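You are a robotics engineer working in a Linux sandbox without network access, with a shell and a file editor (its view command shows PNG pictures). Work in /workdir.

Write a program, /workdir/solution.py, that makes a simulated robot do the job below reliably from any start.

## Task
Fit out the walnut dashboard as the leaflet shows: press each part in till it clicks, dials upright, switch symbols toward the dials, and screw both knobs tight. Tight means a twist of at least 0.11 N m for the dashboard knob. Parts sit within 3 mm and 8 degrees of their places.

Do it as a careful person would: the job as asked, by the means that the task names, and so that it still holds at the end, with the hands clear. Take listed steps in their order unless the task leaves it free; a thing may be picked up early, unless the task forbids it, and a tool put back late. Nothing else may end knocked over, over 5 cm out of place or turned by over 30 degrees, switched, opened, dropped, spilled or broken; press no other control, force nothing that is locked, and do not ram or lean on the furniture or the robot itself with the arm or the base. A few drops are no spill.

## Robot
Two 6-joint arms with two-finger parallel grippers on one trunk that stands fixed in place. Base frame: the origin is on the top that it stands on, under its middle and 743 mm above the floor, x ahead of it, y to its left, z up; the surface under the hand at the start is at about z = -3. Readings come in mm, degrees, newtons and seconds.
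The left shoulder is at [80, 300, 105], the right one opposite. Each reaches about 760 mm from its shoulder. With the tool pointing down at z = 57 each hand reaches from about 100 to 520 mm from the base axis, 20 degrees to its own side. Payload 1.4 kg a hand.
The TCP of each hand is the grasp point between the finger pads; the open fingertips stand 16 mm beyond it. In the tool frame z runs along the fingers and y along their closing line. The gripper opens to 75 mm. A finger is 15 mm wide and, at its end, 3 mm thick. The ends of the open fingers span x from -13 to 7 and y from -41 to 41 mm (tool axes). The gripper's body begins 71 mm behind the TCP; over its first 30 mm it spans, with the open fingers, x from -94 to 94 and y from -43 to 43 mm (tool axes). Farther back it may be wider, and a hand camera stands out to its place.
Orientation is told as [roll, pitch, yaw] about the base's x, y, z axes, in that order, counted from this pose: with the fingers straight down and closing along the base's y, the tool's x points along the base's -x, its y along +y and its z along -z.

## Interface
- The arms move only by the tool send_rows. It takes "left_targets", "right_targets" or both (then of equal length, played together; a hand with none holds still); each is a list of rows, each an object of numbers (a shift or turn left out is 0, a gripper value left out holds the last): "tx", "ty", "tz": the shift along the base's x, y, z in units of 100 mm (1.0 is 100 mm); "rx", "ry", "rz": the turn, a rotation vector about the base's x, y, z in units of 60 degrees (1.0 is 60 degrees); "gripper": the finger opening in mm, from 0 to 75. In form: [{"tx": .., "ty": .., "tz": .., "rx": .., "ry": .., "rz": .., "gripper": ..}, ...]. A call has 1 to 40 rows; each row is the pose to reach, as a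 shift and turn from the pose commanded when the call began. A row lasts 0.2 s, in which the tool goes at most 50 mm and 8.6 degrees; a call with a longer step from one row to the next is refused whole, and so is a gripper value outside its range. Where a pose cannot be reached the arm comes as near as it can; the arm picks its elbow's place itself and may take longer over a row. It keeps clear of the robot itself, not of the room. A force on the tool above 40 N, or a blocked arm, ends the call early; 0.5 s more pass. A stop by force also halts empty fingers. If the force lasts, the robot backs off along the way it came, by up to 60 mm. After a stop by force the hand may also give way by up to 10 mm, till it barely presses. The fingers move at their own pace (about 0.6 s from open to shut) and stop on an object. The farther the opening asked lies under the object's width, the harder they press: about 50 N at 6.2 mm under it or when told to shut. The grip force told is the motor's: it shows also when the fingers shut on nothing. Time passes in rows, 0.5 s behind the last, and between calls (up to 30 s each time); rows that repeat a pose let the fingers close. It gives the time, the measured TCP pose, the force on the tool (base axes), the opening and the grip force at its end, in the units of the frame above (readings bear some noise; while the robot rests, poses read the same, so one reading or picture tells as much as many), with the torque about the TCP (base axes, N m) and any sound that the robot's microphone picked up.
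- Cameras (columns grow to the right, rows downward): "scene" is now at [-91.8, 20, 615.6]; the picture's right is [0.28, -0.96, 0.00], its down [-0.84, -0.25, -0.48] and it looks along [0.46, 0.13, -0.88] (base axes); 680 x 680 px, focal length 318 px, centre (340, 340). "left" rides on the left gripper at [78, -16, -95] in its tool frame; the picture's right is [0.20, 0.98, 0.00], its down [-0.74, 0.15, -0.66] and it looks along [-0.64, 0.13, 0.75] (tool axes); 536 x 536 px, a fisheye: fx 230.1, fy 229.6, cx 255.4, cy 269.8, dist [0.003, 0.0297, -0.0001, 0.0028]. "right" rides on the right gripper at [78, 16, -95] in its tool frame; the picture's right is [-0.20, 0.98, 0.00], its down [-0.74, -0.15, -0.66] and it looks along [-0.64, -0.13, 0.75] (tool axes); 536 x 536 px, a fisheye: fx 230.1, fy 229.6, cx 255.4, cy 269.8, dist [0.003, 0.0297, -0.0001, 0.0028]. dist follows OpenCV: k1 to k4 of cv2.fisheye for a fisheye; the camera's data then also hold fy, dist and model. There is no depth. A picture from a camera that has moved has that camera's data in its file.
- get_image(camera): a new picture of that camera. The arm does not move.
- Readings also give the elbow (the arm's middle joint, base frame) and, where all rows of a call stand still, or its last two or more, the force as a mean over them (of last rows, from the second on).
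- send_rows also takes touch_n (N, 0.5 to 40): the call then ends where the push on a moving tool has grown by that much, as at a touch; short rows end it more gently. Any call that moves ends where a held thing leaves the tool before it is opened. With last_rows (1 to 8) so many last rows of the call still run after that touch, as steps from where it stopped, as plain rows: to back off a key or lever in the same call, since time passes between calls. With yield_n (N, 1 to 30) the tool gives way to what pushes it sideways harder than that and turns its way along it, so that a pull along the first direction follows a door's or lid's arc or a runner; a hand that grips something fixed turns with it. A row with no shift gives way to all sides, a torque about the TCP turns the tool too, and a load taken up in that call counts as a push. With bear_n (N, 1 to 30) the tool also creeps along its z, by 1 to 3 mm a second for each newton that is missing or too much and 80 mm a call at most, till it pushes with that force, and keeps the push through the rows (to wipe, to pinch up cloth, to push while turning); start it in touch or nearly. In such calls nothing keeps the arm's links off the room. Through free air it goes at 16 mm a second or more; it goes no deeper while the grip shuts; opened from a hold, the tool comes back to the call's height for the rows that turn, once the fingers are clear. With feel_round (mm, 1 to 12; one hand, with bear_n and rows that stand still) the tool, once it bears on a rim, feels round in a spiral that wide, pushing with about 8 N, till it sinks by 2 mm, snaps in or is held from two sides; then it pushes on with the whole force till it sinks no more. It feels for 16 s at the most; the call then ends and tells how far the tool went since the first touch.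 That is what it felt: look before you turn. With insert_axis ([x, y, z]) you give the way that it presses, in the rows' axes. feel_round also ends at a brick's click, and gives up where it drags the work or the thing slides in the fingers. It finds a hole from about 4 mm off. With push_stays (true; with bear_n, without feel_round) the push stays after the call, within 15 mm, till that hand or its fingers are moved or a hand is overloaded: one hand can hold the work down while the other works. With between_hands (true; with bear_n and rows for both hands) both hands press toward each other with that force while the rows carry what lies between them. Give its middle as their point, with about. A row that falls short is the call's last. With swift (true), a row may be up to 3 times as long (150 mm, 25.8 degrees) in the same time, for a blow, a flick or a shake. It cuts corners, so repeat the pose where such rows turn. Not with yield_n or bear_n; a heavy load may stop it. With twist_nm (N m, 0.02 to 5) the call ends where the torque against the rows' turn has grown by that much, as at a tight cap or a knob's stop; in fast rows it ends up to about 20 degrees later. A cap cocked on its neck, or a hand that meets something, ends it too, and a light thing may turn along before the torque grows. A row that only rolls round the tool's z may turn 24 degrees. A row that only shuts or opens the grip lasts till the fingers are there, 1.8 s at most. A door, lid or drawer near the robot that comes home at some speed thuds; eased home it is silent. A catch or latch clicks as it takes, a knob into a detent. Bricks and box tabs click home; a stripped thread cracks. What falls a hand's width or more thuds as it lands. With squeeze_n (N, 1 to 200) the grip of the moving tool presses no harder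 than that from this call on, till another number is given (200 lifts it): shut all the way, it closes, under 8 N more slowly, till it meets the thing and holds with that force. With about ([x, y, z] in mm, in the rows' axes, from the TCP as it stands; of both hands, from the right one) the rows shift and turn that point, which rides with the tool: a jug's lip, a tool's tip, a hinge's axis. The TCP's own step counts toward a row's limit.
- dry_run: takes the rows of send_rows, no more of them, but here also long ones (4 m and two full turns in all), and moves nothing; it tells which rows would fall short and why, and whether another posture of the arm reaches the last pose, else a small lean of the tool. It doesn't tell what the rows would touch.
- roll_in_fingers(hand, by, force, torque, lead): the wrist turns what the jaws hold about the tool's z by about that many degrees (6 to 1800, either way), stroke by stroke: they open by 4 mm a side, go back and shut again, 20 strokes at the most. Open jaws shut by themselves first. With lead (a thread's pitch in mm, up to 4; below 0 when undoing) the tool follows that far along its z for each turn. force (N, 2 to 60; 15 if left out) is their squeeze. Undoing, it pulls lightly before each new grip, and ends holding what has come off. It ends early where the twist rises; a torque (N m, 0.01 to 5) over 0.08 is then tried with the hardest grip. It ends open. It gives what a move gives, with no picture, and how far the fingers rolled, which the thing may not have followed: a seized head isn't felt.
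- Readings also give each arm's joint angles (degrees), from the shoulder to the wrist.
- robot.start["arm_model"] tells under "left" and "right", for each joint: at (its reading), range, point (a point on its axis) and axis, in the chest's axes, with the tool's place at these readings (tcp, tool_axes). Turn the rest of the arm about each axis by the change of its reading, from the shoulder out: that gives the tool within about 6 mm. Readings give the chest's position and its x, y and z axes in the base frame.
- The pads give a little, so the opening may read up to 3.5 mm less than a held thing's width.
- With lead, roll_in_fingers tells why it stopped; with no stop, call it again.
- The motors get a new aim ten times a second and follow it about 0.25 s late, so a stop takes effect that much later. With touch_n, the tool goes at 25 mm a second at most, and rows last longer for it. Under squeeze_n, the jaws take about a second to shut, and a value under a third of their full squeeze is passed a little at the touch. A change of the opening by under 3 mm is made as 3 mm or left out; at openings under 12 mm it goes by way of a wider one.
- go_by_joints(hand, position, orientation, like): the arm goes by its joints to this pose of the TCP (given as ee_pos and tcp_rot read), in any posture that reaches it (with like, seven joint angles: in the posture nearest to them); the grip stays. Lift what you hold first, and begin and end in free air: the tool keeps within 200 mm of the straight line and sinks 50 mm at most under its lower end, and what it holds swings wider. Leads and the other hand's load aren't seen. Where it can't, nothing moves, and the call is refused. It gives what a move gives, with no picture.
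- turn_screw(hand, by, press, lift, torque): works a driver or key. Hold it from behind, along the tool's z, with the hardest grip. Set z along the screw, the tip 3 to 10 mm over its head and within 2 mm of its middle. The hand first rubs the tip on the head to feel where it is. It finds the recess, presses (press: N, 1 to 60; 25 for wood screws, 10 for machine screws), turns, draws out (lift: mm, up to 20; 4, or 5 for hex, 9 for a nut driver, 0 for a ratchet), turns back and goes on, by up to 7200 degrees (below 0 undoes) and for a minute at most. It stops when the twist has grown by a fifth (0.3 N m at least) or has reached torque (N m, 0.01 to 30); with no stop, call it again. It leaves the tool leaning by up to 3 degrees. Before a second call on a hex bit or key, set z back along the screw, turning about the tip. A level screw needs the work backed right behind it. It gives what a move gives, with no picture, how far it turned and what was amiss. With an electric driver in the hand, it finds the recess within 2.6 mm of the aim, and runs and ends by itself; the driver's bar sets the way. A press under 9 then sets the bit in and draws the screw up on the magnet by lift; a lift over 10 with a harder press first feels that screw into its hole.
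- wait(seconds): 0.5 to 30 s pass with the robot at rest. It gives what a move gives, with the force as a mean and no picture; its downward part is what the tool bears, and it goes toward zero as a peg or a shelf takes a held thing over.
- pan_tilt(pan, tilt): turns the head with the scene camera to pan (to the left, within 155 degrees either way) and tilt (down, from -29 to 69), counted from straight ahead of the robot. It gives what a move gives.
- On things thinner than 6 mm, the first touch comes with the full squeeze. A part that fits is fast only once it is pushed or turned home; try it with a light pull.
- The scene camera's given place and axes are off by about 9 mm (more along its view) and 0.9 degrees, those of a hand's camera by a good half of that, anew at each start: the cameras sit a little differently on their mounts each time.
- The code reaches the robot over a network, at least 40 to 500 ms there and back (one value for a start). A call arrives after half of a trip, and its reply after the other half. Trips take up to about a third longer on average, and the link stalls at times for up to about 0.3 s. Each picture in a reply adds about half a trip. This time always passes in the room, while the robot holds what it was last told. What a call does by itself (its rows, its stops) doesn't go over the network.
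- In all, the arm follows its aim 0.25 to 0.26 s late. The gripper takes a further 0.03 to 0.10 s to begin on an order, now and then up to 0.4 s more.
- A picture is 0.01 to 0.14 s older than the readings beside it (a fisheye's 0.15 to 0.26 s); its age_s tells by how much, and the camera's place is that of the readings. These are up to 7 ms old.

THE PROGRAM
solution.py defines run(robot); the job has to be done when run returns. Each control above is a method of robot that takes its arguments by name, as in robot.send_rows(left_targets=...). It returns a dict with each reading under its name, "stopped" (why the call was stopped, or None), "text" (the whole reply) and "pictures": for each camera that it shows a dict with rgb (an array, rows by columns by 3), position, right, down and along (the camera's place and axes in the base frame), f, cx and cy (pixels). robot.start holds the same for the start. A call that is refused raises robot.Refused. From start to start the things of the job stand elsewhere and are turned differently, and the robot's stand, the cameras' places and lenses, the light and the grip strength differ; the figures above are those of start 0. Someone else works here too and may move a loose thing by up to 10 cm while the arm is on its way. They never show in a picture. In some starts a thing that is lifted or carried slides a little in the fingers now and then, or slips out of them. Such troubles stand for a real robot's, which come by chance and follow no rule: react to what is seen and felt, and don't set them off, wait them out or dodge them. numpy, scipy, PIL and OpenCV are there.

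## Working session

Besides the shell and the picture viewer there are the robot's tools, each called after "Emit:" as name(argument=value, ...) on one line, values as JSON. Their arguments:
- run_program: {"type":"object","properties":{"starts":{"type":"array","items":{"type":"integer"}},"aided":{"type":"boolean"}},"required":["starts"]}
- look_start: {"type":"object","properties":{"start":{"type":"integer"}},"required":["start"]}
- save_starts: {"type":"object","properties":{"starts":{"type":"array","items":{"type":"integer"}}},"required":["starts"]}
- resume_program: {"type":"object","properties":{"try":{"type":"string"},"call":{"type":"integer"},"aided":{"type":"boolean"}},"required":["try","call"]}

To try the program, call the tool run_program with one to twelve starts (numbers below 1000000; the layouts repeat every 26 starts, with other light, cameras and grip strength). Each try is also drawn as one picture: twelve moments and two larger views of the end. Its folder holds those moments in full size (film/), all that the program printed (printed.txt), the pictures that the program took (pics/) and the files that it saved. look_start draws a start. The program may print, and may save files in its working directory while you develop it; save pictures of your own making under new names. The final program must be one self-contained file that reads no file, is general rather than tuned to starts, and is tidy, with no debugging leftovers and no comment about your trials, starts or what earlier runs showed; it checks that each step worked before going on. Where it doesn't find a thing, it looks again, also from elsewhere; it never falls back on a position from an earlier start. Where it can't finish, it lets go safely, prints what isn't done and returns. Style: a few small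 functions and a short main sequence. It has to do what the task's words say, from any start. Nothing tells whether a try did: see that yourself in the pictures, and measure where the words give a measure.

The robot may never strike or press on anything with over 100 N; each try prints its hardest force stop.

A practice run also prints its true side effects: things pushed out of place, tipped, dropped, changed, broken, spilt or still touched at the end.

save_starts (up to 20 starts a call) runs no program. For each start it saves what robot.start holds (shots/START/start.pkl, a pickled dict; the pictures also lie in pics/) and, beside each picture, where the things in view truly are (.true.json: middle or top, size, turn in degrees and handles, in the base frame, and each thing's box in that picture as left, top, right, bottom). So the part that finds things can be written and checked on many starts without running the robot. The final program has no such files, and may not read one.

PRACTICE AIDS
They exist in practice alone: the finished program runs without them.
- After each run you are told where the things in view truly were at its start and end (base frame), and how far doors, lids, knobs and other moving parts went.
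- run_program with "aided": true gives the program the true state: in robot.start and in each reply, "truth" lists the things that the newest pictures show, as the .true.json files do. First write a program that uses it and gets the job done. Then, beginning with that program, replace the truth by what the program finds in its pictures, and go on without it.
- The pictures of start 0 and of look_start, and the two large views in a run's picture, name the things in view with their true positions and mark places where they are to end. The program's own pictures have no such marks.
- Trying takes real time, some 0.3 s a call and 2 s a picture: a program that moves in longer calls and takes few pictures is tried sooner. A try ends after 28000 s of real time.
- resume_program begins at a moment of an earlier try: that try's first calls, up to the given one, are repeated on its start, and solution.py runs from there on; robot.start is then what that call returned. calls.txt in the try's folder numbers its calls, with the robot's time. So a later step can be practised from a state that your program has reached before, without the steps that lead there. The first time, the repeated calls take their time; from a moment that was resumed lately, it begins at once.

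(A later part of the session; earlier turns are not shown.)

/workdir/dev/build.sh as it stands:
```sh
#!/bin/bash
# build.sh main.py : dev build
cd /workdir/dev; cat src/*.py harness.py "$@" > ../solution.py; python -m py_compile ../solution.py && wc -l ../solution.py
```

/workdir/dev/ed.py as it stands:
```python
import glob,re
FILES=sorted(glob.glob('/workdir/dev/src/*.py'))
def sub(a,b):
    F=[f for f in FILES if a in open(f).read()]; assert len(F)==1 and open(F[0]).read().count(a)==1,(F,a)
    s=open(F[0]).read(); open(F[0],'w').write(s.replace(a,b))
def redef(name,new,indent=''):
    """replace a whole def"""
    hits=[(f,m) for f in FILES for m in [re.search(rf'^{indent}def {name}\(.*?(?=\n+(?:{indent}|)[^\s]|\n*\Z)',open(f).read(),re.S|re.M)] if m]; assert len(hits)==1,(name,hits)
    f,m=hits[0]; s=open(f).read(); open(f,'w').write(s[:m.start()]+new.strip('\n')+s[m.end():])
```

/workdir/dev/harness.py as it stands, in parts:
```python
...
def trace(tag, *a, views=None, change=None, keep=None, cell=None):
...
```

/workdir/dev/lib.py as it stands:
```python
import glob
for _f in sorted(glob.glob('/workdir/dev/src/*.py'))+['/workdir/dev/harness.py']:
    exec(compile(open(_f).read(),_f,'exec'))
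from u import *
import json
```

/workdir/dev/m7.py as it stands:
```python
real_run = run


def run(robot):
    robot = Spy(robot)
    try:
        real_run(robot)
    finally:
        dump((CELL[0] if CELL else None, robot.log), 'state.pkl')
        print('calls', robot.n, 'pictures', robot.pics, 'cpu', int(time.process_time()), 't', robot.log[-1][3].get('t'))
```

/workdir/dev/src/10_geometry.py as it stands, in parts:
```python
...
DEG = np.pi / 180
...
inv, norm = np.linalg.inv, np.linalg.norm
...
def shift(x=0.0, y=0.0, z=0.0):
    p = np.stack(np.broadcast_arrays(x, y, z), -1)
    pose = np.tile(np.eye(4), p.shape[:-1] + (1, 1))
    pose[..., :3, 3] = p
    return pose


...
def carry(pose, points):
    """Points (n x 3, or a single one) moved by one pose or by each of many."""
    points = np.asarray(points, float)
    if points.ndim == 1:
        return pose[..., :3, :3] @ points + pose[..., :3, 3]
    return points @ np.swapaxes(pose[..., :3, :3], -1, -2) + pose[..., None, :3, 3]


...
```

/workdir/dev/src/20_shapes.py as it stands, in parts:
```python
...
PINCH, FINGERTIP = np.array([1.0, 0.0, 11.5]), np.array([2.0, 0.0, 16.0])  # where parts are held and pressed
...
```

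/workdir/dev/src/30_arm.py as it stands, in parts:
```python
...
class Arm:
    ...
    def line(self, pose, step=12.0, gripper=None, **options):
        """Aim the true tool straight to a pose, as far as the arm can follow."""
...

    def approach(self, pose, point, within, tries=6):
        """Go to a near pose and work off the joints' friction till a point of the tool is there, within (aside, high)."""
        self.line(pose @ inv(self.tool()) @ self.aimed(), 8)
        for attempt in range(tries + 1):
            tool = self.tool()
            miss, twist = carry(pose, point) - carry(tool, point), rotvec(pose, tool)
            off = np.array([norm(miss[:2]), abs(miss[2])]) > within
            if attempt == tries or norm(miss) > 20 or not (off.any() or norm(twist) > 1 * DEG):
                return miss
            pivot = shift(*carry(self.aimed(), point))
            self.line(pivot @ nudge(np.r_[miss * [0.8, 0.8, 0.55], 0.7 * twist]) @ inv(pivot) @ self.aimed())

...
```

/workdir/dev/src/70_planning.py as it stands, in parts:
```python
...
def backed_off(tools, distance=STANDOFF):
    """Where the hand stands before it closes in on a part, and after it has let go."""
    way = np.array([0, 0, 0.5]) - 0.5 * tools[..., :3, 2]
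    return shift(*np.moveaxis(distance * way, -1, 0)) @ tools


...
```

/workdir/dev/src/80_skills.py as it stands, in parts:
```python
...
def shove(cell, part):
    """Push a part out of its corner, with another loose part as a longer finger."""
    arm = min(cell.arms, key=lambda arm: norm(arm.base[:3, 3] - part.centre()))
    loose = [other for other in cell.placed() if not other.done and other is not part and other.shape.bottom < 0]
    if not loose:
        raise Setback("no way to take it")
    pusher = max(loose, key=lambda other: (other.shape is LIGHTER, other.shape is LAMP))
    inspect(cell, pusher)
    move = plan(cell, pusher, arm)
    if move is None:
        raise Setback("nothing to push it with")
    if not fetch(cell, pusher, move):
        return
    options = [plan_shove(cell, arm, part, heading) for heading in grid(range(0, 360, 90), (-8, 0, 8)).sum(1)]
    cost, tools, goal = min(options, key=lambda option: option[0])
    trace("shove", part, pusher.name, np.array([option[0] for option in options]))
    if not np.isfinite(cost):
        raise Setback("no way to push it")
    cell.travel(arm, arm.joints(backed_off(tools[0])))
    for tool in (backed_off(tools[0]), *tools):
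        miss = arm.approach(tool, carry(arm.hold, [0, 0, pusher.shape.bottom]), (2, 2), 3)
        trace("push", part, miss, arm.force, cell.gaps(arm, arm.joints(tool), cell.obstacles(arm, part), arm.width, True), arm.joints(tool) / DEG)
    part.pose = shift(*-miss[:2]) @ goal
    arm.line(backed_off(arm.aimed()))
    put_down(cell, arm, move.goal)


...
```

```bash
cd /workdir/dev; cat > e11.py <<'E'
from ed import *
sub('''            if attempt == tries or norm(miss) > 20 or not (off.any() or norm(twist) > 1 * DEG):
''','''            blocked = norm(miss) > 20 or norm(self.force) > 12
            if attempt == tries or blocked or not (off.any() or norm(twist) > 1 * DEG):
''')
sub('''    for tool in (backed_off(tools[0]), *tools):
        miss = arm.approach(tool, carry(arm.hold, [0, 0, pusher.shape.bottom]), (2, 2), 3)
        trace("push", part, miss,''','''    arm.approach(backed_off(tools[0]), PINCH, (2, 3))
    for tool in tools:
        arm.line(tool, 6)
        trace("push", part, (tool - arm.tool())[:3, 3],''')
sub("shift(*-miss[:2]) @ goal","shift(*(arm.tool() - tools[-1])[:2, 3]) @ goal")
sub("within, tries=6):","within):")
sub("for attempt in range(tries + 1):\n            tool = self.tool()","for tries_left in range(6, -1, -1):\n            tool = self.tool()")
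sub("if attempt == tries or blocked","if not tries_left or blocked")
E
python e11.py; python t10.py 4 2>&1 | tail -3; ./build.sh m7.py
```

```text
4 calls 1022 227 5816 73 [0.85 8.  ] [ 0 87 12 23 21 13 12  4  2] plans 30 pinches ['620 pinch red switch 3.23 left']
1728 ../solution.py
```

Emit:
run_program(starts=[34,33,31,36,42,46], aided=true)

```text
start 34: the program ran to its end; ended at 3670 s after 1830 calls; force stops 0; side effects: none; picture: runs/022_start34/film.png
truly, at the start (base frame, mm): oil dial gauge middle [107.0, -145.0, 18.0], turned 156.0 degrees; water dial gauge middle [76.0, 154.0, 18.0], turned -87.0 degrees; fuel dial gauge middle [250.0, 140.0, 18.0], turned 77.0 degrees; amps dial gauge middle [483.0, 64.0, 18.0], turned -15.0 degrees; air vent middle [365.0, 162.0, 18.0], turned -153.0 degrees; air vent middle [526.0, 232.0, 18.0], turned -127.0 degrees; lights switch middle [267.0, -507.0, 8.0], turned -105.0 degrees; hazard switch middle [282.0, -591.0, 8.0], turned 86.0 degrees; fan switch middle [135.0, -661.0, 8.0], turned -19.0 degrees; fog switch middle [480.0, -727.0, 8.0], turned -145.0 degrees; green warning lamp middle [389.0, -429.0, 6.0], turned -179.0 degrees; red warning lamp middle [27.0, -448.0, 6.0], turned 123.0 degrees; blue warning lamp middle [163.0, -310.0, 6.0], turned -135.0 degrees; cigar lighter middle [185.0, -503.0, 9.0], turned -17.0 degrees; dashboard knob middle [485.0, -509.0, 9.0], turned 48.0 degrees; dashboard knob middle [14.0, -510.0, 9.0], turned 167.0 degrees
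truly, at the end (base frame, mm): oil dial gauge middle [359.0, -89.0, 56.0], turned -96.0 degrees; water dial gauge middle [350.0, -164.0, 56.0], turned -96.0 degrees; fuel dial gauge middle [341.0, -240.0, 56.0], turned -96.0 degrees; amps dial gauge middle [332.0, -315.0, 56.0], turned -96.0 degrees; air vent middle [368.0, -14.0, 56.0], turned -174.0 degrees; air vent middle [323.0, -391.0, 56.0], turned 78.0 degrees; lights switch middle [252.0, -90.0, 64.0], turned -97.0 degrees; wipers switch middle [246.0, -140.0, 64.0], turned -97.0 degrees; hazard switch middle [240.0, -190.0, 64.0], turned -97.0 degrees; fan switch middle [235.0, -239.0, 64.0], turned -97.0 degrees; fog switch middle [229.0, -289.0, 64.0], turned -97.0 degrees; green warning lamp middle [293.0, -146.0, 66.0], turned -130.0 degrees; red warning lamp middle [287.0, -195.0, 66.0], turned -178.0 degrees; blue warning lamp middle [105.0, -274.0, 5.0], turned -179.0 degrees; cigar lighter middle [226.0, -379.0, 63.0], turned -33.0 degrees; dashboard knob middle [266.0, -44.0, 85.0], turned 131.0 degrees
blue lamp: it is not where it was seen
blue lamp: no way to push it
blue lamp: no way to push it
blue lamp: no way to push it
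blue lamp: no way to push it
blue lamp: no way to push it
blue lamp: it is not where it was seen
blue lamp: it is not where it was seen
white switch: it slipped out of the fingers
Not done: blue lamp
calls 1830 pictures 342 cpu 396 t 3669.6

start 33: the program ran to its end; ended at 3428 s after 1911 calls; force stops 0; side effects: none; picture: runs/022_start33/film.png
truly, at the start (base frame, mm): oil dial gauge middle [79.0, -116.0, 21.0], turned -71.0 degrees; water dial gauge middle [50.0, 119.0, 21.0], turned 15.0 degrees; fuel dial gauge middle [389.0, 134.0, 21.0], turned 104.0 degrees; amps dial gauge middle [272.0, 165.0, 21.0], turned 47.0 degrees; air vent middle [417.0, 302.0, 21.0], turned 80.0 degrees; air vent middle [458.0, -102.0, 21.0], turned -172.0 degrees; lights switch middle [387.0, -622.0, 11.0], turned -107.0 degrees; wipers switch middle [565.0, -646.0, 11.0], turned -74.0 degrees; hazard switch middle [229.0, -410.0, 11.0], turned -9.0 degrees; fan switch middle [229.0, -660.0, 11.0], turned 113.0 degrees; fog switch middle [326.0, -698.0, 11.0], turned 8.0 degrees; green warning lamp middle [459.0, -665.0, 9.0], turned -117.0 degrees; red warning lamp middle [358.0, -548.0, 9.0], turned 25.0 degrees; cigar lighter middle [163.0, -328.0, 12.0], turned -112.0 degrees; dashboard knob middle [313.0, -476.0, 12.0], turned -115.0 degrees; dashboard knob middle [127.0, -445.0, 12.0], turned -121.0 degrees
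truly, at the end (base frame, mm): oil dial gauge middle [375.0, -77.0, 59.0], turned -85.0 degrees; water dial gauge middle [382.0, -153.0, 59.0], turned -85.0 degrees; fuel dial gauge middle [388.0, -229.0, 59.0], turned -85.0 degrees; amps dial gauge middle [394.0, -304.0, 59.0], turned -85.0 degrees; air vent middle [369.0, -1.0, 59.0], turned 24.0 degrees; air vent middle [400.0, -380.0, 59.0], turned 163.0 degrees; lights switch middle [271.0, -100.0, 67.0], turned -85.0 degrees; wipers switch middle [275.0, -150.0, 67.0], turned -85.0 degrees; hazard switch middle [279.0, -199.0, 67.0], turned -85.0 degrees; fan switch middle [283.0, -249.0, 67.0], turned -85.0 degrees; fog switch middle [287.0, -299.0, 67.0], turned -86.0 degrees; green warning lamp middle [322.0, -146.0, 69.0], turned 141.0 degrees; red warning lamp middle [326.0, -196.0, 69.0], turned -169.0 degrees; blue warning lamp middle [330.0, -245.0, 69.0], turned -125.0 degrees; cigar lighter middle [303.0, -388.0, 66.0], turned 105.0 degrees; dashboard knob middle [271.0, 1.0, 88.0], turned -19.0 degrees
The dashboard is fitted out.
calls 1911 pictures 279 cpu 171 t 3427.6

start 31: the program ran to its end; ended at 4011 s after 2092 calls; force stops 0; side effects: none; picture: runs/022_start31/film.png
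truly, at the start (base frame, mm): oil dial gauge middle [130.0, 42.0, 15.0], turned 60.0 degrees; water dial gauge middle [283.0, 306.0, 15.0], turned 33.0 degrees; fuel dial gauge middle [417.0, 265.0, 15.0], turned 86.0 degrees; amps dial gauge middle [472.0, 15.0, 15.0], turned 79.0 degrees; air vent middle [182.0, 211.0, 15.0], turned 103.0 degrees; air vent middle [342.0, 406.0, 15.0], turned 40.0 degrees; lights switch middle [287.0, -432.0, 4.0], turned -22.0 degrees; wipers switch middle [175.0, -331.0, 4.0], turned -69.0 degrees; hazard switch middle [313.0, -543.0, 4.0], turned 175.0 degrees; fan switch middle [567.0, -343.0, 4.0], turned -154.0 degrees; fog switch middle [122.0, -449.0, 4.0], turned -75.0 degrees; green warning lamp middle [565.0, -416.0, 2.0], turned -125.0 degrees; red warning lamp middle [392.0, -584.0, 2.0], turned 93.0 degrees; blue warning lamp middle [447.0, -575.0, 2.0], turned -172.0 degrees; cigar lighter middle [138.0, -530.0, 5.0], turned -34.0 degrees; dashboard knob middle [178.0, -430.0, 6.0], turned -95.0 degrees
truly, at the end (base frame, mm): oil dial gauge middle [382.0, 50.0, 53.0], turned -93.0 degrees; water dial gauge middle [377.0, -26.0, 53.0], turned -93.0 degrees; fuel dial gauge middle [372.0, -102.0, 53.0], turned -89.0 degrees; amps dial gauge middle [368.0, -177.0, 53.0], turned -93.0 degrees; air vent middle [387.0, 126.0, 53.0], turned 84.0 degrees; air vent middle [363.0, -253.0, 53.0], turned -124.0 degrees; lights switch middle [275.0, 43.0, 60.0], turned -94.0 degrees; wipers switch middle [272.0, -7.0, 60.0], turned -94.0 degrees; hazard switch middle [269.0, -57.0, 60.0], turned -94.0 degrees; fan switch middle [266.0, -107.0, 60.0], turned -94.0 degrees; fog switch middle [263.0, -157.0, 60.0], turned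 -94.0 degrees; green warning lamp middle [319.0, -10.0, 63.0], turned -166.0 degrees; red warning lamp middle [316.0, -60.0, 63.0], turned -112.0 degrees; blue warning lamp middle [313.0, -110.0, 63.0], turned 140.0 degrees; cigar lighter middle [265.0, -247.0, 60.0], turned -113.0 degrees; dashboard knob middle [290.0, 142.0, 82.0], turned 24.0 degrees
red lamp: it does not go in
The dashboard is fitted out.
calls 2092 pictures 374 cpu 196 t 4010.8

start 36: the program ran to its end; ended at 3065 s after 1647 calls; force stops 0; side effects: none; picture: runs/022_start36/film.png
truly, at the start (base frame, mm): oil dial gauge middle [202.0, 90.0, 13.0], turned 52.0 degrees; water dial gauge middle [515.0, 124.0, 13.0], turned -123.0 degrees; fuel dial gauge middle [482.0, 2.0, 13.0], turned -67.0 degrees; amps dial gauge middle [448.0, 219.0, 13.0], turned 138.0 degrees; air vent middle [346.0, 157.0, 13.0], turned -173.0 degrees; air vent middle [223.0, 295.0, 13.0], turned 127.0 degrees; lights switch middle [195.0, -663.0, 3.0], turned -137.0 degrees; wipers switch middle [497.0, -118.0, 3.0], turned 102.0 degrees; hazard switch middle [185.0, -291.0, 3.0], turned 114.0 degrees; fan switch middle [298.0, -630.0, 3.0], turned -113.0 degrees; fog switch middle [486.0, -679.0, 3.0], turned 173.0 degrees; green warning lamp middle [390.0, -616.0, 1.0], turned 131.0 degrees; red warning lamp middle [340.0, -519.0, 1.0], turned -146.0 degrees; blue warning lamp middle [592.0, -515.0, 1.0], turned -165.0 degrees; cigar lighter middle [254.0, -521.0, 4.0], turned -171.0 degrees; dashboard knob middle [159.0, -391.0, 4.0], turned -126.0 degrees
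truly, at the end (base frame, mm): oil dial gauge middle [388.0, -76.0, 51.0], turned -84.0 degrees; water dial gauge middle [396.0, -152.0, 51.0], turned -78.0 degrees; fuel dial gauge middle [403.0, -227.0, 51.0], turned -84.0 degrees; amps dial gauge middle [410.0, -303.0, 51.0], turned -84.0 degrees; air vent middle [418.0, -379.0, 51.0], turned 117.0 degrees; air vent middle [381.0, 0.0, 51.0], turned 58.0 degrees; lights switch middle [284.0, -100.0, 58.0], turned -84.0 degrees; wipers switch middle [289.0, -150.0, 58.0], turned -85.0 degrees; hazard switch middle [294.0, -200.0, 58.0], turned -85.0 degrees; fan switch middle [299.0, -250.0, 58.0], turned -85.0 degrees; fog switch middle [304.0, -299.0, 58.0], turned -84.0 degrees; green warning lamp middle [336.0, -146.0, 61.0], turned -147.0 degrees; red warning lamp middle [341.0, -195.0, 61.0], turned -122.0 degrees; blue warning lamp middle [346.0, -245.0, 61.0], turned 130.0 degrees; cigar lighter middle [320.0, -388.0, 58.0], turned 146.0 degrees; dashboard knob middle [283.0, 0.0, 80.0], turned -14.0 degrees
chrome lighter: it slipped out of the fingers
chrome lighter: it is not where it was seen
chrome lighter: it is not where it was seen
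The dashboard is fitted out.
calls 1647 pictures 293 cpu 202 t 3065.1

start 42: the program ran to its end; ended at 3129 s after 1675 calls; force stops 0; side effects: none; picture: runs/022_start42/film.png
truly, at the start (base frame, mm): oil dial gauge middle [315.0, 155.0, 21.0], turned -169.0 degrees; water dial gauge middle [363.0, 266.0, 21.0], turned -92.0 degrees; fuel dial gauge middle [170.0, 303.0, 21.0], turned -133.0 degrees; amps dial gauge middle [110.0, -47.0, 21.0], turned 146.0 degrees; air vent middle [581.0, 195.0, 21.0], turned 72.0 degrees; air vent middle [435.0, -144.0, 21.0], turned -6.0 degrees; lights switch middle [367.0, -465.0, 11.0], turned 175.0 degrees; wipers switch middle [460.0, -250.0, 11.0], turned 89.0 degrees; hazard switch middle [320.0, -597.0, 11.0], turned 122.0 degrees; fan switch middle [386.0, -562.0, 11.0], turned -101.0 degrees; fog switch middle [137.0, -263.0, 11.0], turned 2.0 degrees; green warning lamp middle [551.0, -626.0, 9.0], turned 122.0 degrees; red warning lamp middle [117.0, -497.0, 9.0], turned -155.0 degrees; blue warning lamp middle [146.0, -417.0, 9.0], turned -33.0 degrees; cigar lighter middle [230.0, -488.0, 12.0], turned -2.0 degrees; dashboard knob middle [224.0, -608.0, 12.0], turned 157.0 degrees
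truly, at the end (base frame, mm): oil dial gauge middle [354.0, -64.0, 59.0], turned -88.0 degrees; water dial gauge middle [356.0, -140.0, 59.0], turned -87.0 degrees; fuel dial gauge middle [358.0, -216.0, 59.0], turned -87.0 degrees; amps dial gauge middle [361.0, -292.0, 59.0], turned -87.0 degrees; air vent middle [363.0, -368.0, 59.0], turned -71.0 degrees; air vent middle [351.0, 11.0, 59.0], turned 41.0 degrees; lights switch middle [248.0, -82.0, 66.0], turned -88.0 degrees; wipers switch middle [250.0, -132.0, 66.0], turned -88.0 degrees; hazard switch middle [251.0, -182.0, 66.0], turned -88.0 degrees; fan switch middle [253.0, -232.0, 66.0], turned -87.0 degrees; fog switch middle [254.0, -282.0, 66.0], turned -88.0 degrees; green warning lamp middle [297.0, -130.0, 69.0], turned 125.0 degrees; red warning lamp middle [298.0, -180.0, 69.0], turned -15.0 degrees; blue warning lamp middle [300.0, -230.0, 69.0], turned -102.0 degrees; cigar lighter middle [265.0, -371.0, 66.0], turned -147.0 degrees; dashboard knob middle [255.0, -33.0, 88.0], turned -80.0 degrees
green dial: it has moved
green dial: it is not where it was seen
The dashboard is fitted out.
calls 1675 pictures 312 cpu 218 t 3129.1

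start 46: the program ran to its end; ended at 3081 s after 1612 calls; force stops 0; side effects: none; picture: runs/022_start46/film.png
truly, at the start (base frame, mm): oil dial gauge middle [185.0, 367.0, 21.0], turned 177.0 degrees; water dial gauge middle [201.0, 601.0, 21.0], turned 14.0 degrees; fuel dial gauge middle [469.0, 481.0, 21.0], turned -30.0 degrees; amps dial gauge middle [420.0, 633.0, 21.0], turned -89.0 degrees; air vent middle [250.0, 504.0, 21.0], turned 88.0 degrees; air vent middle [646.0, 430.0, 21.0], turned -55.0 degrees; lights switch middle [476.0, -380.0, 11.0], turned -130.0 degrees; wipers switch middle [206.0, -172.0, 11.0], turned -130.0 degrees; hazard switch middle [539.0, -208.0, 11.0], turned 107.0 degrees; fan switch middle [362.0, -195.0, 11.0], turned -173.0 degrees; fog switch middle [528.0, -278.0, 11.0], turned -2.0 degrees; green warning lamp middle [239.0, -263.0, 9.0], turned -156.0 degrees; red warning lamp middle [296.0, -167.0, 9.0], turned 134.0 degrees; blue warning lamp middle [322.0, -247.0, 9.0], turned 103.0 degrees; cigar lighter middle [77.0, -129.0, 12.0], turned -12.0 degrees; dashboard knob middle [316.0, -339.0, 12.0], turned -102.0 degrees
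truly, at the end (base frame, mm): oil dial gauge middle [405.0, 254.0, 60.0], turned -96.0 degrees; water dial gauge middle [396.0, 178.0, 60.0], turned -95.0 degrees; fuel dial gauge middle [388.0, 103.0, 60.0], turned -95.0 degrees; amps dial gauge middle [380.0, 27.0, 60.0], turned -96.0 degrees; air vent middle [413.0, 330.0, 60.0], turned 51.0 degrees; air vent middle [372.0, -48.0, 60.0], turned -121.0 degrees; lights switch middle [298.0, 252.0, 67.0], turned -96.0 degrees; wipers switch middle [292.0, 202.0, 67.0], turned -96.0 degrees; hazard switch middle [287.0, 152.0, 67.0], turned -96.0 degrees; fan switch middle [281.0, 102.0, 67.0], turned -96.0 degrees; fog switch middle [276.0, 53.0, 67.0], turned -96.0 degrees; green warning lamp middle [339.0, 197.0, 69.0], turned -140.0 degrees; red warning lamp middle [334.0, 147.0, 69.0], turned -148.0 degrees; blue warning lamp middle [328.0, 97.0, 69.0], turned -154.0 degrees; cigar lighter middle [274.0, -38.0, 67.0], turned -140.0 degrees; dashboard knob middle [311.0, 298.0, 89.0], turned 73.0 degrees
white switch: it has moved
white switch: it is not where it was seen
The dashboard is fitted out.
calls 1612 pictures 286 cpu 193 t 3081.4
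```

```bash
cd /workdir; awk '/==== blue lamp/,/==== blue switch/' runs/022_start34/trace.txt | grep -v register | cut -c1-200
```

```text
574 ==== blue lamp
576 inspect blue lamp 0.72 [167.7 -310.8 6.5] tilt 79
578 inspect blue lamp 0.69 [167.7 -310.7 6.5] tilt 79
578 pinch blue lamp 59.00 right
580 inspect chrome lighter 0.61 [190.2 -504.1 10.3] tilt 83
582 inspect chrome lighter 0.57 [190.2 -503.9 10.3] tilt 83
582 plan chrome lighter right 4.44 26.60 47 -35 [20.2 -104. 18.6] tilt 0
585 before chrome lighter 0.89 [191.8 -505. 9.9] tilt 83 moved [1.6 -1. -0.4] [0. -0. 0.]
587 before chrome lighter 0.91 [191.8 -505.1 10. ] tilt 83 moved [1.6 -1.2 -0.4] [-0. -0. 0.1]
590 grip chrome lighter [-0.1 -0.5 0.9] 25.60 26.60
599 put chrome lighter -1.52 [-0.5 -0.2 -1.4]
603 inspect blue lamp 0.74 [167. -311. 6.7] tilt 90
605 inspect blue lamp 0.72 [167.3 -311.2 6.7] tilt 90
605 pinch blue lamp 65.70 right
607 inspect chrome lighter 0.67 [20. -104.1 18.6] tilt 0
607 plan chrome lighter right 0.78 26.60 0 0 [20. -104.1 18.6] tilt 0
610 before chrome lighter 0.86 [20.1 -104.2 18.6] tilt 0 moved [0.1 -0.2 0. ] [0. 0. 0.]
613 before chrome lighter 0.84 [20. -104. 18.6] tilt 0 moved [0. 0.1 0. ] [0. 0. 0.]
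617 grip chrome lighter [-0.6 -0.4 0.3] 25.60 26.60
618 shove blue lamp chrome lighter [inf inf inf inf inf inf inf 8.6 inf inf inf inf]
621 ! send_rows None right hand out of reach, approached as far as the arm can: row 6 (row 6: the arm would meet the robot's body; short by 3.0 mm and 0.0 degrees)
621 push blue lamp [6.3 -0.3 -8.5] [-2.1 1.8 7.7] [-4.3 30.6 1.4] [-15.1 -37. 146.7 63.5 11.3 27.8]
622 push blue lamp [10.5 14.3 -3.7] [-5.2 -4.4 12.6] [-4.2 31.9 0.6] [-12.7 -36.8 146.7 63.9 3.8 22.7]
623 push blue lamp [15.1 9.6 -0.4] [-7.8 -4.7 10.2] [-4.6 30.5 1.1] [-9.7 -34.2 146.4 63.4 -3.6 18.4]
633 put chrome lighter -0.16 [-0.2 0.3 -0.1]
637 inspect blue lamp -0.08 [180.3 -273.3 15.2] tilt 180
639 inspect blue lamp -0.03 [184.1 -298.5 6.5] tilt 79
639 SETBACK blue lamp it is not where it was seen
664 survey []
667 inspect blue lamp 0.77 [98.8 -270.1 6.4] tilt 79
669 inspect blue lamp 0.73 [98.6 -268.5 6.4] tilt 79
669 pinch blue lamp inf left
671 inspect chrome lighter 0.70 [19.4 -104.7 18.5] tilt 0
671 plan chrome lighter right 0.78 26.60 0 0 [19.4 -104.7 18.5] tilt 0
674 before chrome lighter 0.85 [19.1 -104.2 18.4] tilt 0 moved [-0.3 0.5 -0. ] [0. 0. -0.]
678 before chrome lighter 0.80 [19.5 -104.1 18.5] tilt 0 moved [0.1 0.6 0. ] [0. 0. -0.]
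683 grip chrome lighter [-0.4 0.6 -0.3] 25.60 26.60
684 shove blue lamp chrome lighter [inf inf inf inf inf inf inf inf inf inf inf inf]
684 SETBACK blue lamp no way to push it
691 put chrome lighter -0.20 [-0.4 -0.2 0.2]
695 inspect blue lamp 0.07 [104.3 -245.5 6.6] tilt 90
697 inspect blue lamp 0.56 [109.2 -276.3 6.4] tilt 79
697 pinch blue lamp 87.77 right
699 inspect chrome lighter 0.70 [24.6 -572.8 18.5] tilt 0
699 plan chrome lighter right 0.66 26.60 0 0 [24.6 -572.8 18.5] tilt 0
702 before chrome lighter 0.83 [24.5 -573. 18.3] tilt 0 moved [-0.1 -0.2 -0.2] [0. 0. -0.]
704 before chrome lighter 0.78 [24.5 -573.3 18.4] tilt 0 moved [-0.1 -0.5 -0.1] [0. 0. -0.]
706 grip chrome lighter [0.7 -0.3 -0.9] 25.60 26.60
707 shove blue lamp chrome lighter [inf inf inf inf inf inf inf inf inf inf inf inf]
707 SETBACK blue lamp no way to push it
716 put chrome lighter -0.92 [-0.8 -0.3 -0.6]
720 inspect blue lamp 0.63 [108.2 -265.3 15.1] tilt 0
720 pinch blue lamp 19.98 left
722 inspect chrome lighter 0.74 [137.5 2.7 18.5] tilt 0
722 plan chrome lighter right 0.64 26.60 0 0 [137.5 2.7 18.5] tilt 0
725 before chrome lighter 0.85 [137.6 2.9 18.4] tilt 0 moved [0.1 0.1 -0.1] [0. 0. -0.]
727 before chrome lighter 0.87 [137.8 2.8 18.4] tilt 0 moved [0.3 0.1 -0.1] [0. 0. -0.]
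729 grip chrome lighter [0.1 -0. 0.1] 25.60 26.60
730 shove blue lamp chrome lighter [inf inf inf inf inf inf inf inf inf inf inf inf]
730 SETBACK blue lamp no way to push it
738 put chrome lighter 0.13 [-0.4 -0.4 0.4]
742 inspect blue lamp 0.21 [94.1 -240. 6.6] tilt 90
744 inspect blue lamp 0.65 [109.6 -275.8 6.4] tilt 79
744 pinch blue lamp inf left
746 inspect chrome lighter 0.69 [95.9 -611.7 18.5] tilt 0
746 plan chrome lighter right 0.65 26.60 0 0 [95.9 -611.7 18.5] tilt 0
749 before chrome lighter 0.83 [95.6 -612.5 18.4] tilt 0 moved [-0.3 -0.8 -0.1] [0. 0. -0.]
751 before chrome lighter 0.81 [95.9 -612.5 18.4] tilt 0 moved [-0. -0.9 -0.1] [0. 0. -0.]
757 grip chrome lighter [0.5 0.2 0.3] 25.60 26.60
758 shove blue lamp chrome lighter [inf inf inf inf inf inf inf inf inf inf inf inf]
758 SETBACK blue lamp no way to push it
766 put chrome lighter -0.60 [-0.5 -0.4 -0.4]
770 inspect blue lamp 0.58 [109.3 -275.1 6.4] tilt 79
772 inspect blue lamp 0.49 [109.2 -275.1 6.4] tilt 79
772 pinch blue lamp 114.63 right
774 inspect chrome lighter 0.67 [-5.9 -582.9 18.5] tilt 0
774 plan chrome lighter right 0.64 26.60 0 0 [-5.9 -582.9 18.5] tilt 0
777 before chrome lighter 0.85 [-6.6 -584. 18.4] tilt 0 moved [-0.6 -1.1 -0.1] [0. 0. -0.]
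779 before chrome lighter 0.82 [-6.5 -584.1 18.4] tilt 0 moved [-0.6 -1.2 -0.1] [0. 0. -0.]
786 grip chrome lighter [-0.6 0.4 -0.1] 25.60 26.60
787 shove blue lamp chrome lighter [inf inf inf inf inf inf inf inf inf inf inf inf]
787 SETBACK blue lamp no way to push it
795 put chrome lighter -0.40 [-0. -0.1 -0.3]
799 inspect blue lamp 0.68 [111.4 -268. 15.1] tilt 0
799 pinch blue lamp 33.06 left
801 inspect chrome lighter 0.71 [151.8 -13.7 18.5] tilt 0
801 plan chrome lighter right 0.65 26.60 0 0 [151.8 -13.7 18.5] tilt 0
804 before chrome lighter 0.85 [152.2 -13. 18.6] tilt 0 moved [0.4 0.7 0.1] [0. 0. 0.]
806 before chrome lighter 0.85 [152.4 -13.2 18.5] tilt 0 moved [0.6 0.5 0.1] [0. 0. 0.]
808 grip chrome lighter [-0.1 0.7 0.2] 25.60 26.60
809 shove blue lamp chrome lighter [inf inf 30.1 inf inf inf inf inf 6.5 inf inf inf]
811 ! send_rows None right hand out of reach, approached as far as the arm can: row 1 (row 1: the arm would meet the robot's body; short by 3.0 mm and 1.0 degrees)
818 push blue lamp [-10. 2.1 1.7] [0.4 0.1 -0.8] [-0.3 46.6 1.4] [15.8 -10.5 137.2 77.1 6. 13.8]
819 push blue lamp [-8.1 5. 3.9] [0.2 -0.1 0. ] [4.5 47.7 -0.2] [23.8 -10.6 136.2 76.5 1.1 15.1]
820 push blue lamp [-8. 5.4 3.6] [-0.7 -0.5 -0.4] [5.8 48.6 4.1] [30.9 -9.4 134.6 75.1 -3.5 15.8]
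830 put chrome lighter -0.33 [0.1 -0.3 -0. ]
834 inspect blue lamp 0.31 [101.9 -255.5 6.6] tilt 90
836 inspect blue lamp 0.29 [104.8 -255.7 6.6] tilt 90
838 inspect blue lamp 0.37 [105.1 -256.5 6.4] tilt 79
840 inspect blue lamp 0.37 [105.1 -256.5 6.4] tilt 79
840 SETBACK blue lamp it is not where it was seen
868 survey []
870 inspect blue lamp 0.21 [96.1 -266.5 6.4] tilt 90
872 inspect blue lamp 0.66 [108.5 -276. 6.1] tilt 79
872 pinch blue lamp 91.27 right
874 inspect chrome lighter 0.34 [96.6 -344.5 10. ] tilt 83
876 inspect chrome lighter 0.28 [96.5 -342.3 10. ] tilt 83
878 inspect chrome lighter 0.26 [91.7 -353.1 10. ] tilt 83
880 inspect chrome lighter 0.27 [95. -344.7 10. ] tilt 83
880 SETBACK blue lamp it is not where it was seen
880 ==== white switch
882 inspect white switch 0.79 [271.4 -509.7 9.1] tilt 84
884 inspect white switch 0.70 [271.1 -509. 9.1] tilt 84
884 plan white switch right 7.13 33.60 4 4 [135.6 109.1 9.1] tilt 84
887 before white switch 0.84 [271.5 -509.8 8.9] tilt 84 moved [0.4 -0.8 -0.2] [0. -0. -0.2]
890 before white switch 0.83 [271.4 -510. 8.9] tilt 84 moved [0.2 -0.9 -0.2] [0. 0. -0.3]
895 grip white switch [0.6 0.1 0.9] 33.10 33.60
903 put white switch -1.11 [0.1 -0.4 -1. ]
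908 inspect white switch 0.77 [135. 110. 9.1] tilt 84
910 inspect white switch 0.77 [134.8 109.9 9.1] tilt 84
910 plan white switch right 4.04 33.60 44 -39 [176.5 -575.3 15.8] tilt 0
914 before white switch 0.78 [135.1 111. 8.4] tilt 84 moved [0.3 1. -0.7] [-0. -0. 0.1]
916 before white switch 0.50 [135. 111.1 8.3] tilt 84 moved [0.2 1.1 -0.8] [-0. -0. 0.1]
924 grip white switch [-0.8 0.6 -0.1] 33.10 33.60
933 put white switch 0.21 [-1.6 -1.5 0.4]
937 inspect white switch 0.74 [172.3 -579.7 15.8] tilt 0
937 facing white switch 3.81 [172.3 -579.7 15.8] tilt 0
937 plan white switch right 0.40 33.60 0 0 [256.2 -91.3 62.8] tilt 0
940 before white switch 0.94 [172.1 -580.2 15.6] tilt 0 moved [-0.3 -0.5 -0.2] [0. 0. 0.]
942 before white switch 0.93 [172.1 -580.3 15.6] tilt 0 moved [-0.2 -0.6 -0.2] [0. 0. 0.]
947 grip white switch [-0.1 -0.1 0.8] 33.10 33.60
949 ! send_rows stopped in row 13 (right hand): the held thing left the tool; the commanded pose is now the measured one heard: thud stopped in row 13 (right hand): the held thing left the tool; the c
949 SETBACK white switch it slipped out of the fingers
952 inspect white switch 0.42 [369.2 -470.4 13.4] tilt 83
954 inspect white switch 0.53 [374.4 -472.5 9.1] tilt 84
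954 plan white switch right 8.28 33.60 24 24 [-40.7 -625.4 9.1] tilt 84
957 before white switch 0.54 [373.9 -470.5 9. ] tilt 84 moved [-0.6 1.9 -0. ] [-0. 0. 0.8]
960 before white switch 0.55 [374. -470.5 9. ] tilt 84 moved [-0.4 2. -0. ] [0. 0. 0.9]
964 grip white switch [0.3 0.6 -0.3] 33.10 33.60
972 put white switch -0.59 [0.2 -0.4 -0.3]
976 inspect white switch 0.72 [-28.5 -626.2 9.1] tilt 84
978 inspect white switch 0.70 [-28.4 -626.2 9.1] tilt 84
978 plan white switch right 4.25 33.60 -35 48 [114.8 -69.7 15.8] tilt 0
981 before white switch 0.86 [-28. -626. 8.7] tilt 84 moved [0.4 0.2 -0.3] [-0. 0. -0.]
984 before white switch 0.82 [-27.9 -626. 8.6] tilt 84 moved [0.6 0.2 -0.4] [0. 0. -0.]
986 grip white switch [-0. -0.2 0.5] 33.10 33.60
995 put white switch -0.25 [0.7 0.6 -0.3]
999 inspect white switch 0.75 [114.8 -69.9 15.8] tilt 0
999 facing white switch 3.70 [114.8 -69.9 15.8] tilt 0
999 plan white switch right 0.50 24.80 8 8 [256.2 -91.3 62.8] tilt 0
1002 before white switch 0.91 [115. -69.8 15.8] tilt 0 moved [0.1 0.1 -0. ] [0. 0. 0.]
1005 before white switch 0.82 [115. -69.7 15.8] tilt 0 moved [0.2 0.2 -0.1] [0. 0. 0.]
1007 grip white switch [-0.2 0.7 -0. ] 24.10 24.80
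1010 watch 132 0.84 [39.7 218.6 116.9] 0.88
1014 hold white switch 0.76 [257.2 -91.3 98.5] tilt 1 moved [0. 0.1 -0.8] [0.1 -1.3 -0.1]
1018 hold white switch 0.73 [256.9 -92.3 92.2] tilt 1 moved [-0.1 0. 0.3] [0.1 0.2 -0.1]
1029 peck white switch 0 [0.3 0.1 0. ] -9.74 [-0.3 -0.1 -9.7]
1031 hold white switch 0.95 [256.5 -91.1 78.8] tilt 3 moved [0. 0. -0.6] [0.1 -2.5 -0.1]
1031 dipped -0.14 -0.01 -9.00
1035 sink white switch 13 12 0.12
1045 ! send_rows None heard: snap
1045 press white switch right 0.48 1 [0.2 -0.2 -0.5] 19.18 [-0.6 -0.1 13.8]
1046 ==== blue switch
```

```bash
cd /workdir; awk '/==== green dial/,/==== red dial/' runs/022_start31/trace.txt | grep -v register | cut -c1-200;  awk '/==== blue dial/,/==== green dial/' runs/022_start36/trace.txt | grep -v register | cut -c1-200; cat dev/src/50_finding.py
```

```text
212 ==== green dial
215 inspect green dial 0.64 [412.1 268.1 15. ] tilt 0
215 facing green dial 1.19 [412.1 268.1 15. ] tilt 0
215 plan green dial left 1.10 57.20 24 24 [373.4 -98.1 53. ] tilt 0
218 before green dial 0.76 [412.2 268. 14.4] tilt 0 moved [0.2 -0.1 -0.5] [0. 0. 0.]
221 before green dial 0.71 [412.2 268.1 14.4] tilt 0 moved [0.2 0.1 -0.6] [0. 0. 0.]
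225 grip green dial [0.2 -0.1 0.5] 57.10 57.20
229 watch 111 0.98 [-227.3 -4.1 136.3] 0.85
233 hold green dial 0.78 [373.4 -97.8 94. ] tilt 1 moved [-0.4 -0.1 -0.2] [0.2 0.5 -0.1]
236 hold green dial 0.80 [373.2 -98.7 92.9] tilt 0 moved [-0.1 -0.1 0. ] [0.1 -0.1 -0.1]
244 peck green dial 0 [0. 0.3 -1.3] -9.47 [-0.2 1.3 -9.5]
246 hold green dial 0.74 [373.3 -97.6 75.6] tilt 1 moved [1.3 -0.1 2.1] [0.3 -0.8 -0.1]
246 dipped -0.49 0.09 -11.40
246 sink green dial 20 0 -1.00
260 ! send_rows None heard: snap
260 press green dial right 0.53 1 [-0.6 -0.8 -0.3] 29.78 [-0.5 -0.2 15.6]
261 ==== red dial
150 ==== blue dial
153 inspect blue dial 0.64 [515.7 124.2 15.5] tilt 0
153 facing blue dial 1.20 [515.7 124.2 15.5] tilt 0
153 plan blue dial left 1.09 57.20 40 40 [397.9 -152. 53.5] tilt 0
156 before blue dial 0.80 [516.7 125.9 15.7] tilt 0 moved [1. 1.7 0.2] [0. 0. -0.]
159 before blue dial 0.65 [516.3 125.5 15.7] tilt 0 moved [0.6 1.2 0.3] [0. 0. -0.]
161 grip blue dial [-0.2 -0.1 -0.8] 57.20 57.20
165 watch 133 1.00 [-176.7 -147.3 135.3] 0.85
169 hold blue dial 0.83 [395.6 -152.1 91.3] tilt 3 moved [2.4 0.4 2.9] [0. 3.1 -0. ]
177 hold blue dial 0.80 [398.9 -152.2 94.6] tilt 0 moved [0. 0.1 0. ] [-0. 0. 0.]
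189 peck blue dial 0 [0.3 -0.5 -1.4] -9.65 [-0.5 0.2 -9.6]
191 hold blue dial 0.75 [397.3 -152.4 78.3] tilt 0 moved [-0. -0.1 -0.1] [-0. -0.2 0. ]
191 dipped 0.35 -0.66 -9.14
199 sink blue dial 22 22 -0.18
209 ! send_rows None heard: snap
209 press blue dial right 0.53 1 [-0.2 -0.5 -0.5] 27.94 [-0.7 -0.6 14.4]
210 ==== green dial
# ---------------------------------------------------------------- finding parts

PITCH = 1.5  # of the grid on which places are tried
RESTING = np.array([3, 3, 0, 0, 0, 0.2])  # the spread of a pose on a level top


def evidence(rgb, colour):
    """From -1 to 1, how much each pixel (1 = the table's grey) looks like each finish."""
    hue, saturation, value = cv2.split(cv2.cvtColor(rgb, cv2.COLOR_RGB2HSV))
    vivid = np.clip((saturation * value / (value + 0.15) - 0.22) / 0.1, -1, 1)
    black = np.minimum((0.66 - value) / 0.22, -vivid)
    cream = np.minimum((value + 2.5 * (rgb[..., 1] - rgb[..., 2]) - 1.15) / 0.2, (0.4 - saturation) / 0.1)
    paint = cream
    if colour in HUES:
        middle, spread = HUES[colour]
        paint = np.minimum(vivid, (spread - abs((hue - middle + 180) % 360 - 180)) / 3)
    glint = cv2.morphologyEx(value, cv2.MORPH_GRADIENT, np.ones((3, 3))) / 0.15 - 0.5
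    grey = np.minimum(0.5 - vivid, 0.7 - black)
    return np.clip([black, paint, cream, np.minimum(glint, grey), np.minimum(0.6, grey)], -1, 1)


def edge_field(rgb):
    """The strength of edges (0 to 1) times the cosine and sine of twice their direction."""
    rgb = cv2.GaussianBlur(np.log(rgb + 0.25), (0, 0), 0.7)
    rows, columns = np.gradient(rgb, axis=(0, 1))
    field = ((rows - 1j * columns) ** 2).mean(-1)
    field /= abs(field) + 0.05 ** 2
    return [field.real, field.imag]


def template(shape, pose, eye):
    """What the eye would see of a shape, cast on the plane z = 0: places, layers, their weights and their worth."""
    def cast(points):
        points = carry(pose, points)
        return (eye + (points - eye) * eye[2] / (eye[2] - points[:, 2:])) @ [1, 1j, 0]

    edges, facets, areas = shape.aspect(carry(inv(pose), eye))
    areas = areas / 6 * TELLING[shape.finishes[facets]]
    streaks = shape.streaky[facets] & (abs(pose[2, 2]) < 0.5)  # lights show on metal as lines along its axis
    lines = np.vstack([shape.edges[edges], shape.facets[facets[streaks]]])
    spans = cast(lines + np.vstack([shape.spans[edges], np.tile([0, 0, 1], (streaks.sum(), 1))])) - cast(lines)
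    lengths = abs(spans[:len(edges)]) * TELLING[shape.finishes[shape.between[:, edges]]].max(0)
    spans = np.exp(2j * np.angle(spans)) * np.r_[lengths, areas[streaks]]
    return (cast(np.vstack([shape.facets[facets], lines, lines])), np.r_[shape.finishes[facets], np.repeat([5, 6], len(lines))],
            np.r_[areas, spans.real, spans.imag], np.r_[areas, lengths, np.zeros(len(lines) + streaks.sum())])


def match(view, part, poses, reach, boxes):
    """How well the view agrees with each pose, shifted over a level grid: the score and its greatest possible value."""
    frame = shift(*carry(poses[0], part.shape.middle))
    if not reach:
        frame[:3, :3] = view.camera[:3, :3]
    size = int(1.5 * norm(part.shape.half) / PITCH) + 4
    area = carry(frame, plane(*[PITCH * np.arange(-size - reach, size + reach + 1)] * 2))
    rgb, seen = view.colours(view.project(area)), view.shows(area, boxes)
    rgb /= np.clip(np.percentile(np.r_[rgb[seen, 1], 1], 65), 0.65, 1.3)
    layers = (np.array([*evidence(rgb, part.colour), *edge_field(rgb), seen]) * seen).astype(np.float32)
    windows = np.lib.stride_tricks.sliding_window_view(layers, (2 * reach + 1,) * 2, (1, 2))
    results = []
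    for pose in inv(frame) @ poses:
        places, kinds, weights, worth = template(part.shape, pose, (inv(frame) @ view.camera)[:3, 3])
        columns, rows = np.clip(np.round(np.array([places.real, places.imag]) / PITCH).astype(int) + size, 0, 2 * size)
        results.append([np.tensordot(np.float32(weights), windows[kinds, rows, columns], 1),
                        np.tensordot(np.float32(worth), windows[-1, rows, columns], 1) + 0.1 * worth.sum()])
    return np.moveaxis(results, 1, 0)


def agreement(views, part, poses, reach, boxes):
    score, most = sum(match(view, part, np.array(poses), reach, boxes) for view in views)
    return score / most if reach else score.ravel() / most.mean()


def edge_misses(view, shape, poses, reach, boxes):
    """Across the first pose's outline: how far the picture's edges and the other poses' outlines lie from it."""
    edges = shape.aspect(carry(inv(poses[0]), view.camera[:3, 3]))[0]
    edges = edges[view.shows(carry(poses[0], shape.edges[edges]), boxes)]
    pixels = view.project(carry(poses, shape.edges[edges]))
    spans = view.project(carry(poses[0], shape.edges[edges] + shape.spans[edges])) - pixels[0]
    lengths = norm(spans, axis=1) + 1e-9
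    normals = spans[:, ::-1] * [1, -1] / lengths[:, None]
    steps = np.arange(-reach - 1, reach + 1.1, 0.5)
    places = pixels[0, :, None] + steps[:, None] * normals[:, None]
    lines = np.mean([view.colours(places + spans[:, None] * side) for side in (-0.33, 0, 0.33)], 0)
    slopes = norm(lines[:, 3:] - lines[:, :-3], axis=-1)
    middles = (steps[3:] + steps[:-3]) / 2
    where, height = peak(slopes * np.exp(-0.7 * (middles / reach) ** 2))
    strengths = np.clip(height / 0.15 - 0.15, 0, 1)
    return ((pixels[1:] - pixels[0]) * normals).sum(-1).T, middles[0] + where / 2, lengths, strengths


def refine(views, shape, pose, spread, axes=np.eye(4), boxes=(), reaches=(5, 4, 3, 2, 2)):
    """Draw a pose onto the pictures' edges, within a spread (3 shifts, 3 turns) along the given axes.

    Gives the pose and the share of its outline that lies on edges.
    """
    frame = shift(*carry(pose, shape.middle) - axes[:3, 3]) @ axes
    values, share = np.zeros(6), 0.0

    def moved(amounts):
        return frame @ nudge(amounts * spread) @ inv(frame) @ pose

    for reach in reaches:
        poses = np.array([moved(values + step) for step in np.r_[np.zeros((1, 6)), 0.01 * np.eye(6)]])
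        found = [edge_misses(view, shape, poses, reach, boxes) for view in views]
        slopes, misses, lengths, strengths = map(np.concatenate, zip(*found))
        slopes, step = slopes / 0.01, np.zeros(6)
        for scale in (reach, reach / 2, reach / 3, reach / 3):
            trusted = slopes.T * lengths * strengths / 8 / (1 + ((misses - slopes @ step) / scale) ** 2)
            step = np.linalg.solve(trusted @ slopes + np.eye(6), trusted @ misses - values)
        values += step
        share = strengths[abs(misses - slopes @ step) < 0.9].sum() / max(len(misses), 20)
    return moved(values), share


def search(views, part, place, rests, reach, boxes=()):
    """The likeliest poses of the part at rest near a place on a level top, each with its agreement (0 to 1)."""
    poses = []
    for rest in rests:
        period = 360 if abs(rest[2, 2]) < 0.9 else 180 if part.shape.oblong else 1
        poses += list(shift(*place) @ turn(Z, np.arange(0, period, 12) * DEG) @ rest)
    reach = int(reach / PITCH)
    score = agreement(views, part, poses, reach, boxes)
    tops = np.argwhere(score == ndimage.maximum_filter(score, 3))
    tops = tops[np.argsort(-score[tuple(tops.T)])[:4]]
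    return [(score[i, y, x], shift(PITCH * (x - reach), PITCH * (y - reach)) @ poses[i]) for i, y, x in tops]


def locate(views, part, place, rests, reach, boxes=()):
    """The agreement (0 to 1) and exact pose of the part near a place."""
    fits = []
    for score, rough in search(views, part, place, rests, reach, boxes):
        for slide in (0, -2, 2) if abs(rough[2, 2]) < 0.9 else [0]:
            pose, share = refine(views, part.shape, shift(*slide * rough[:2, 2]) @ rough, RESTING, boxes=boxes)
            fits.append((0.7 * score + 0.3 * share - 0.08 * (pose[2, 2] < -0.9), pose))
    return max(fits, key=lambda fit: fit[0])


def standing_out(views, area, boxes):
    """The places of an area of the table that are not bare in the views."""
    total, count = 0, 0.3
    for view in views:
        rgb = view.rgb / view.arm.grey
        value = rgb.mean(-1)
        odd = np.clip(np.maximum(np.maximum(np.ptp(rgb, axis=-1) / 0.2 - 0.6, (0.6 - value) / 0.15),
                                 cv2.morphologyEx(value, cv2.MORPH_GRADIENT, np.ones((3, 3))) / 0.2 - 0.6), 0, 1)
        weight = view.shows(area, boxes) * (400 / norm(area - view.camera[:3, 3], axis=-1)) ** 4
        total, count = total + weight * sample(odd, view.project(area)), count + weight
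    odd = cv2.GaussianBlur((total / count) ** 2, (0, 0), 2.2)
    return area[(odd > 0.12) & (odd == ndimage.maximum_filter(odd, 7))]


def spot_parts(cell, views, parts, places, rests=slice(None)):
    """Set the poses of those missing parts that the views show near places 10 mm over a level top."""
    missing = [part for part in parts if part.pose is None]
    known, fixed = cell.part_boxes(), cell.fixtures()
    finds = []
    for place in places:
        near = sorted((view for view in views if view.shows(place)), key=lambda view: norm(view.camera[:3, 3] - place))
        if not near or any(box.distance(place) < 4 for box in known + fixed):
            continue
        patch = near[0].colours(near[0].project(place + plane(*[np.arange(-30, 30, PITCH)] * 2)))
        for part in {part.name: part for part in missing}.values():
            if part.colour not in HUES or (evidence(patch, part.colour)[PAINT] > 0).sum() > 10:
                reach = 12 + 0.6 * part.shape.half[1]
                score, pose = locate(near[:3], part, place - [0, 0, 10], part.shape.rests[rests], reach)
                finds.append((score - 0.08 * sum(norm(decoy - place) < 40 for decoy in part.decoys), pose, part))
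    for score, pose, like in sorted(finds, key=lambda find: -find[0] - 0.25 * (find[2].shape.half[1] > 25)):
        part = next((part for part in missing if part.name == like.name and part.pose is None), None)
        boxes = cell.part_boxes() + fixed
        if part and score > 0.33 and all(box.distance(carry(pose, part.shape.middle)) > 5 for box in boxes):
            part.pose = pose


def dial_top(view, pose):
    """The turn to the top of a dial's face, as a complex number: its coloured arc is open at the bottom."""
    angles = np.arange(0, 360, 2) * DEG
    ring = carry(pose @ turn(Z, angles), [(0, radius, DIAL.top) for radius in (15.7, 16.7, 17.7)])
    chroma = np.ptp(view.colours(view.project(ring)), axis=-1).mean(1) + 1e-6
    arc = np.clip(3 * chroma / np.percentile(chroma, 60) - 1, 0, 1)
    return 4 * np.mean(arc * np.exp(1j * angles)) * view.shows(ring).all()


def switch_top(view, pose):
    """Above zero if a switch's symbol lies toward its y, else below."""
    face = carry(pose, plane(np.arange(-6, 6.1, 0.5), np.arange(-11, 11.1, 0.5)) + [0, 0, SWITCH.top])
    rgb = view.colours(view.project(face)) + 1e-6
    mark = norm(rgb - np.median(rgb, (0, 1)), axis=-1) / norm(np.median(rgb, (0, 1)))
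    return 10 * (mark[-18:].mean() - mark[:18].mean()) * view.shows(face).all()


def facing(views, shape, pose):
    """A standing dial's or switch's pose with its y toward the top of its face, and how clearly that shows."""
    read = dial_top if shape is DIAL else switch_top
    top = sum(read(view, refine([view], shape, pose, RESTING * [1, 1, 0, 0, 0, 0])[0]) for view in views)
    return pose @ turn(Z, np.angle(top)), abs(top)
```

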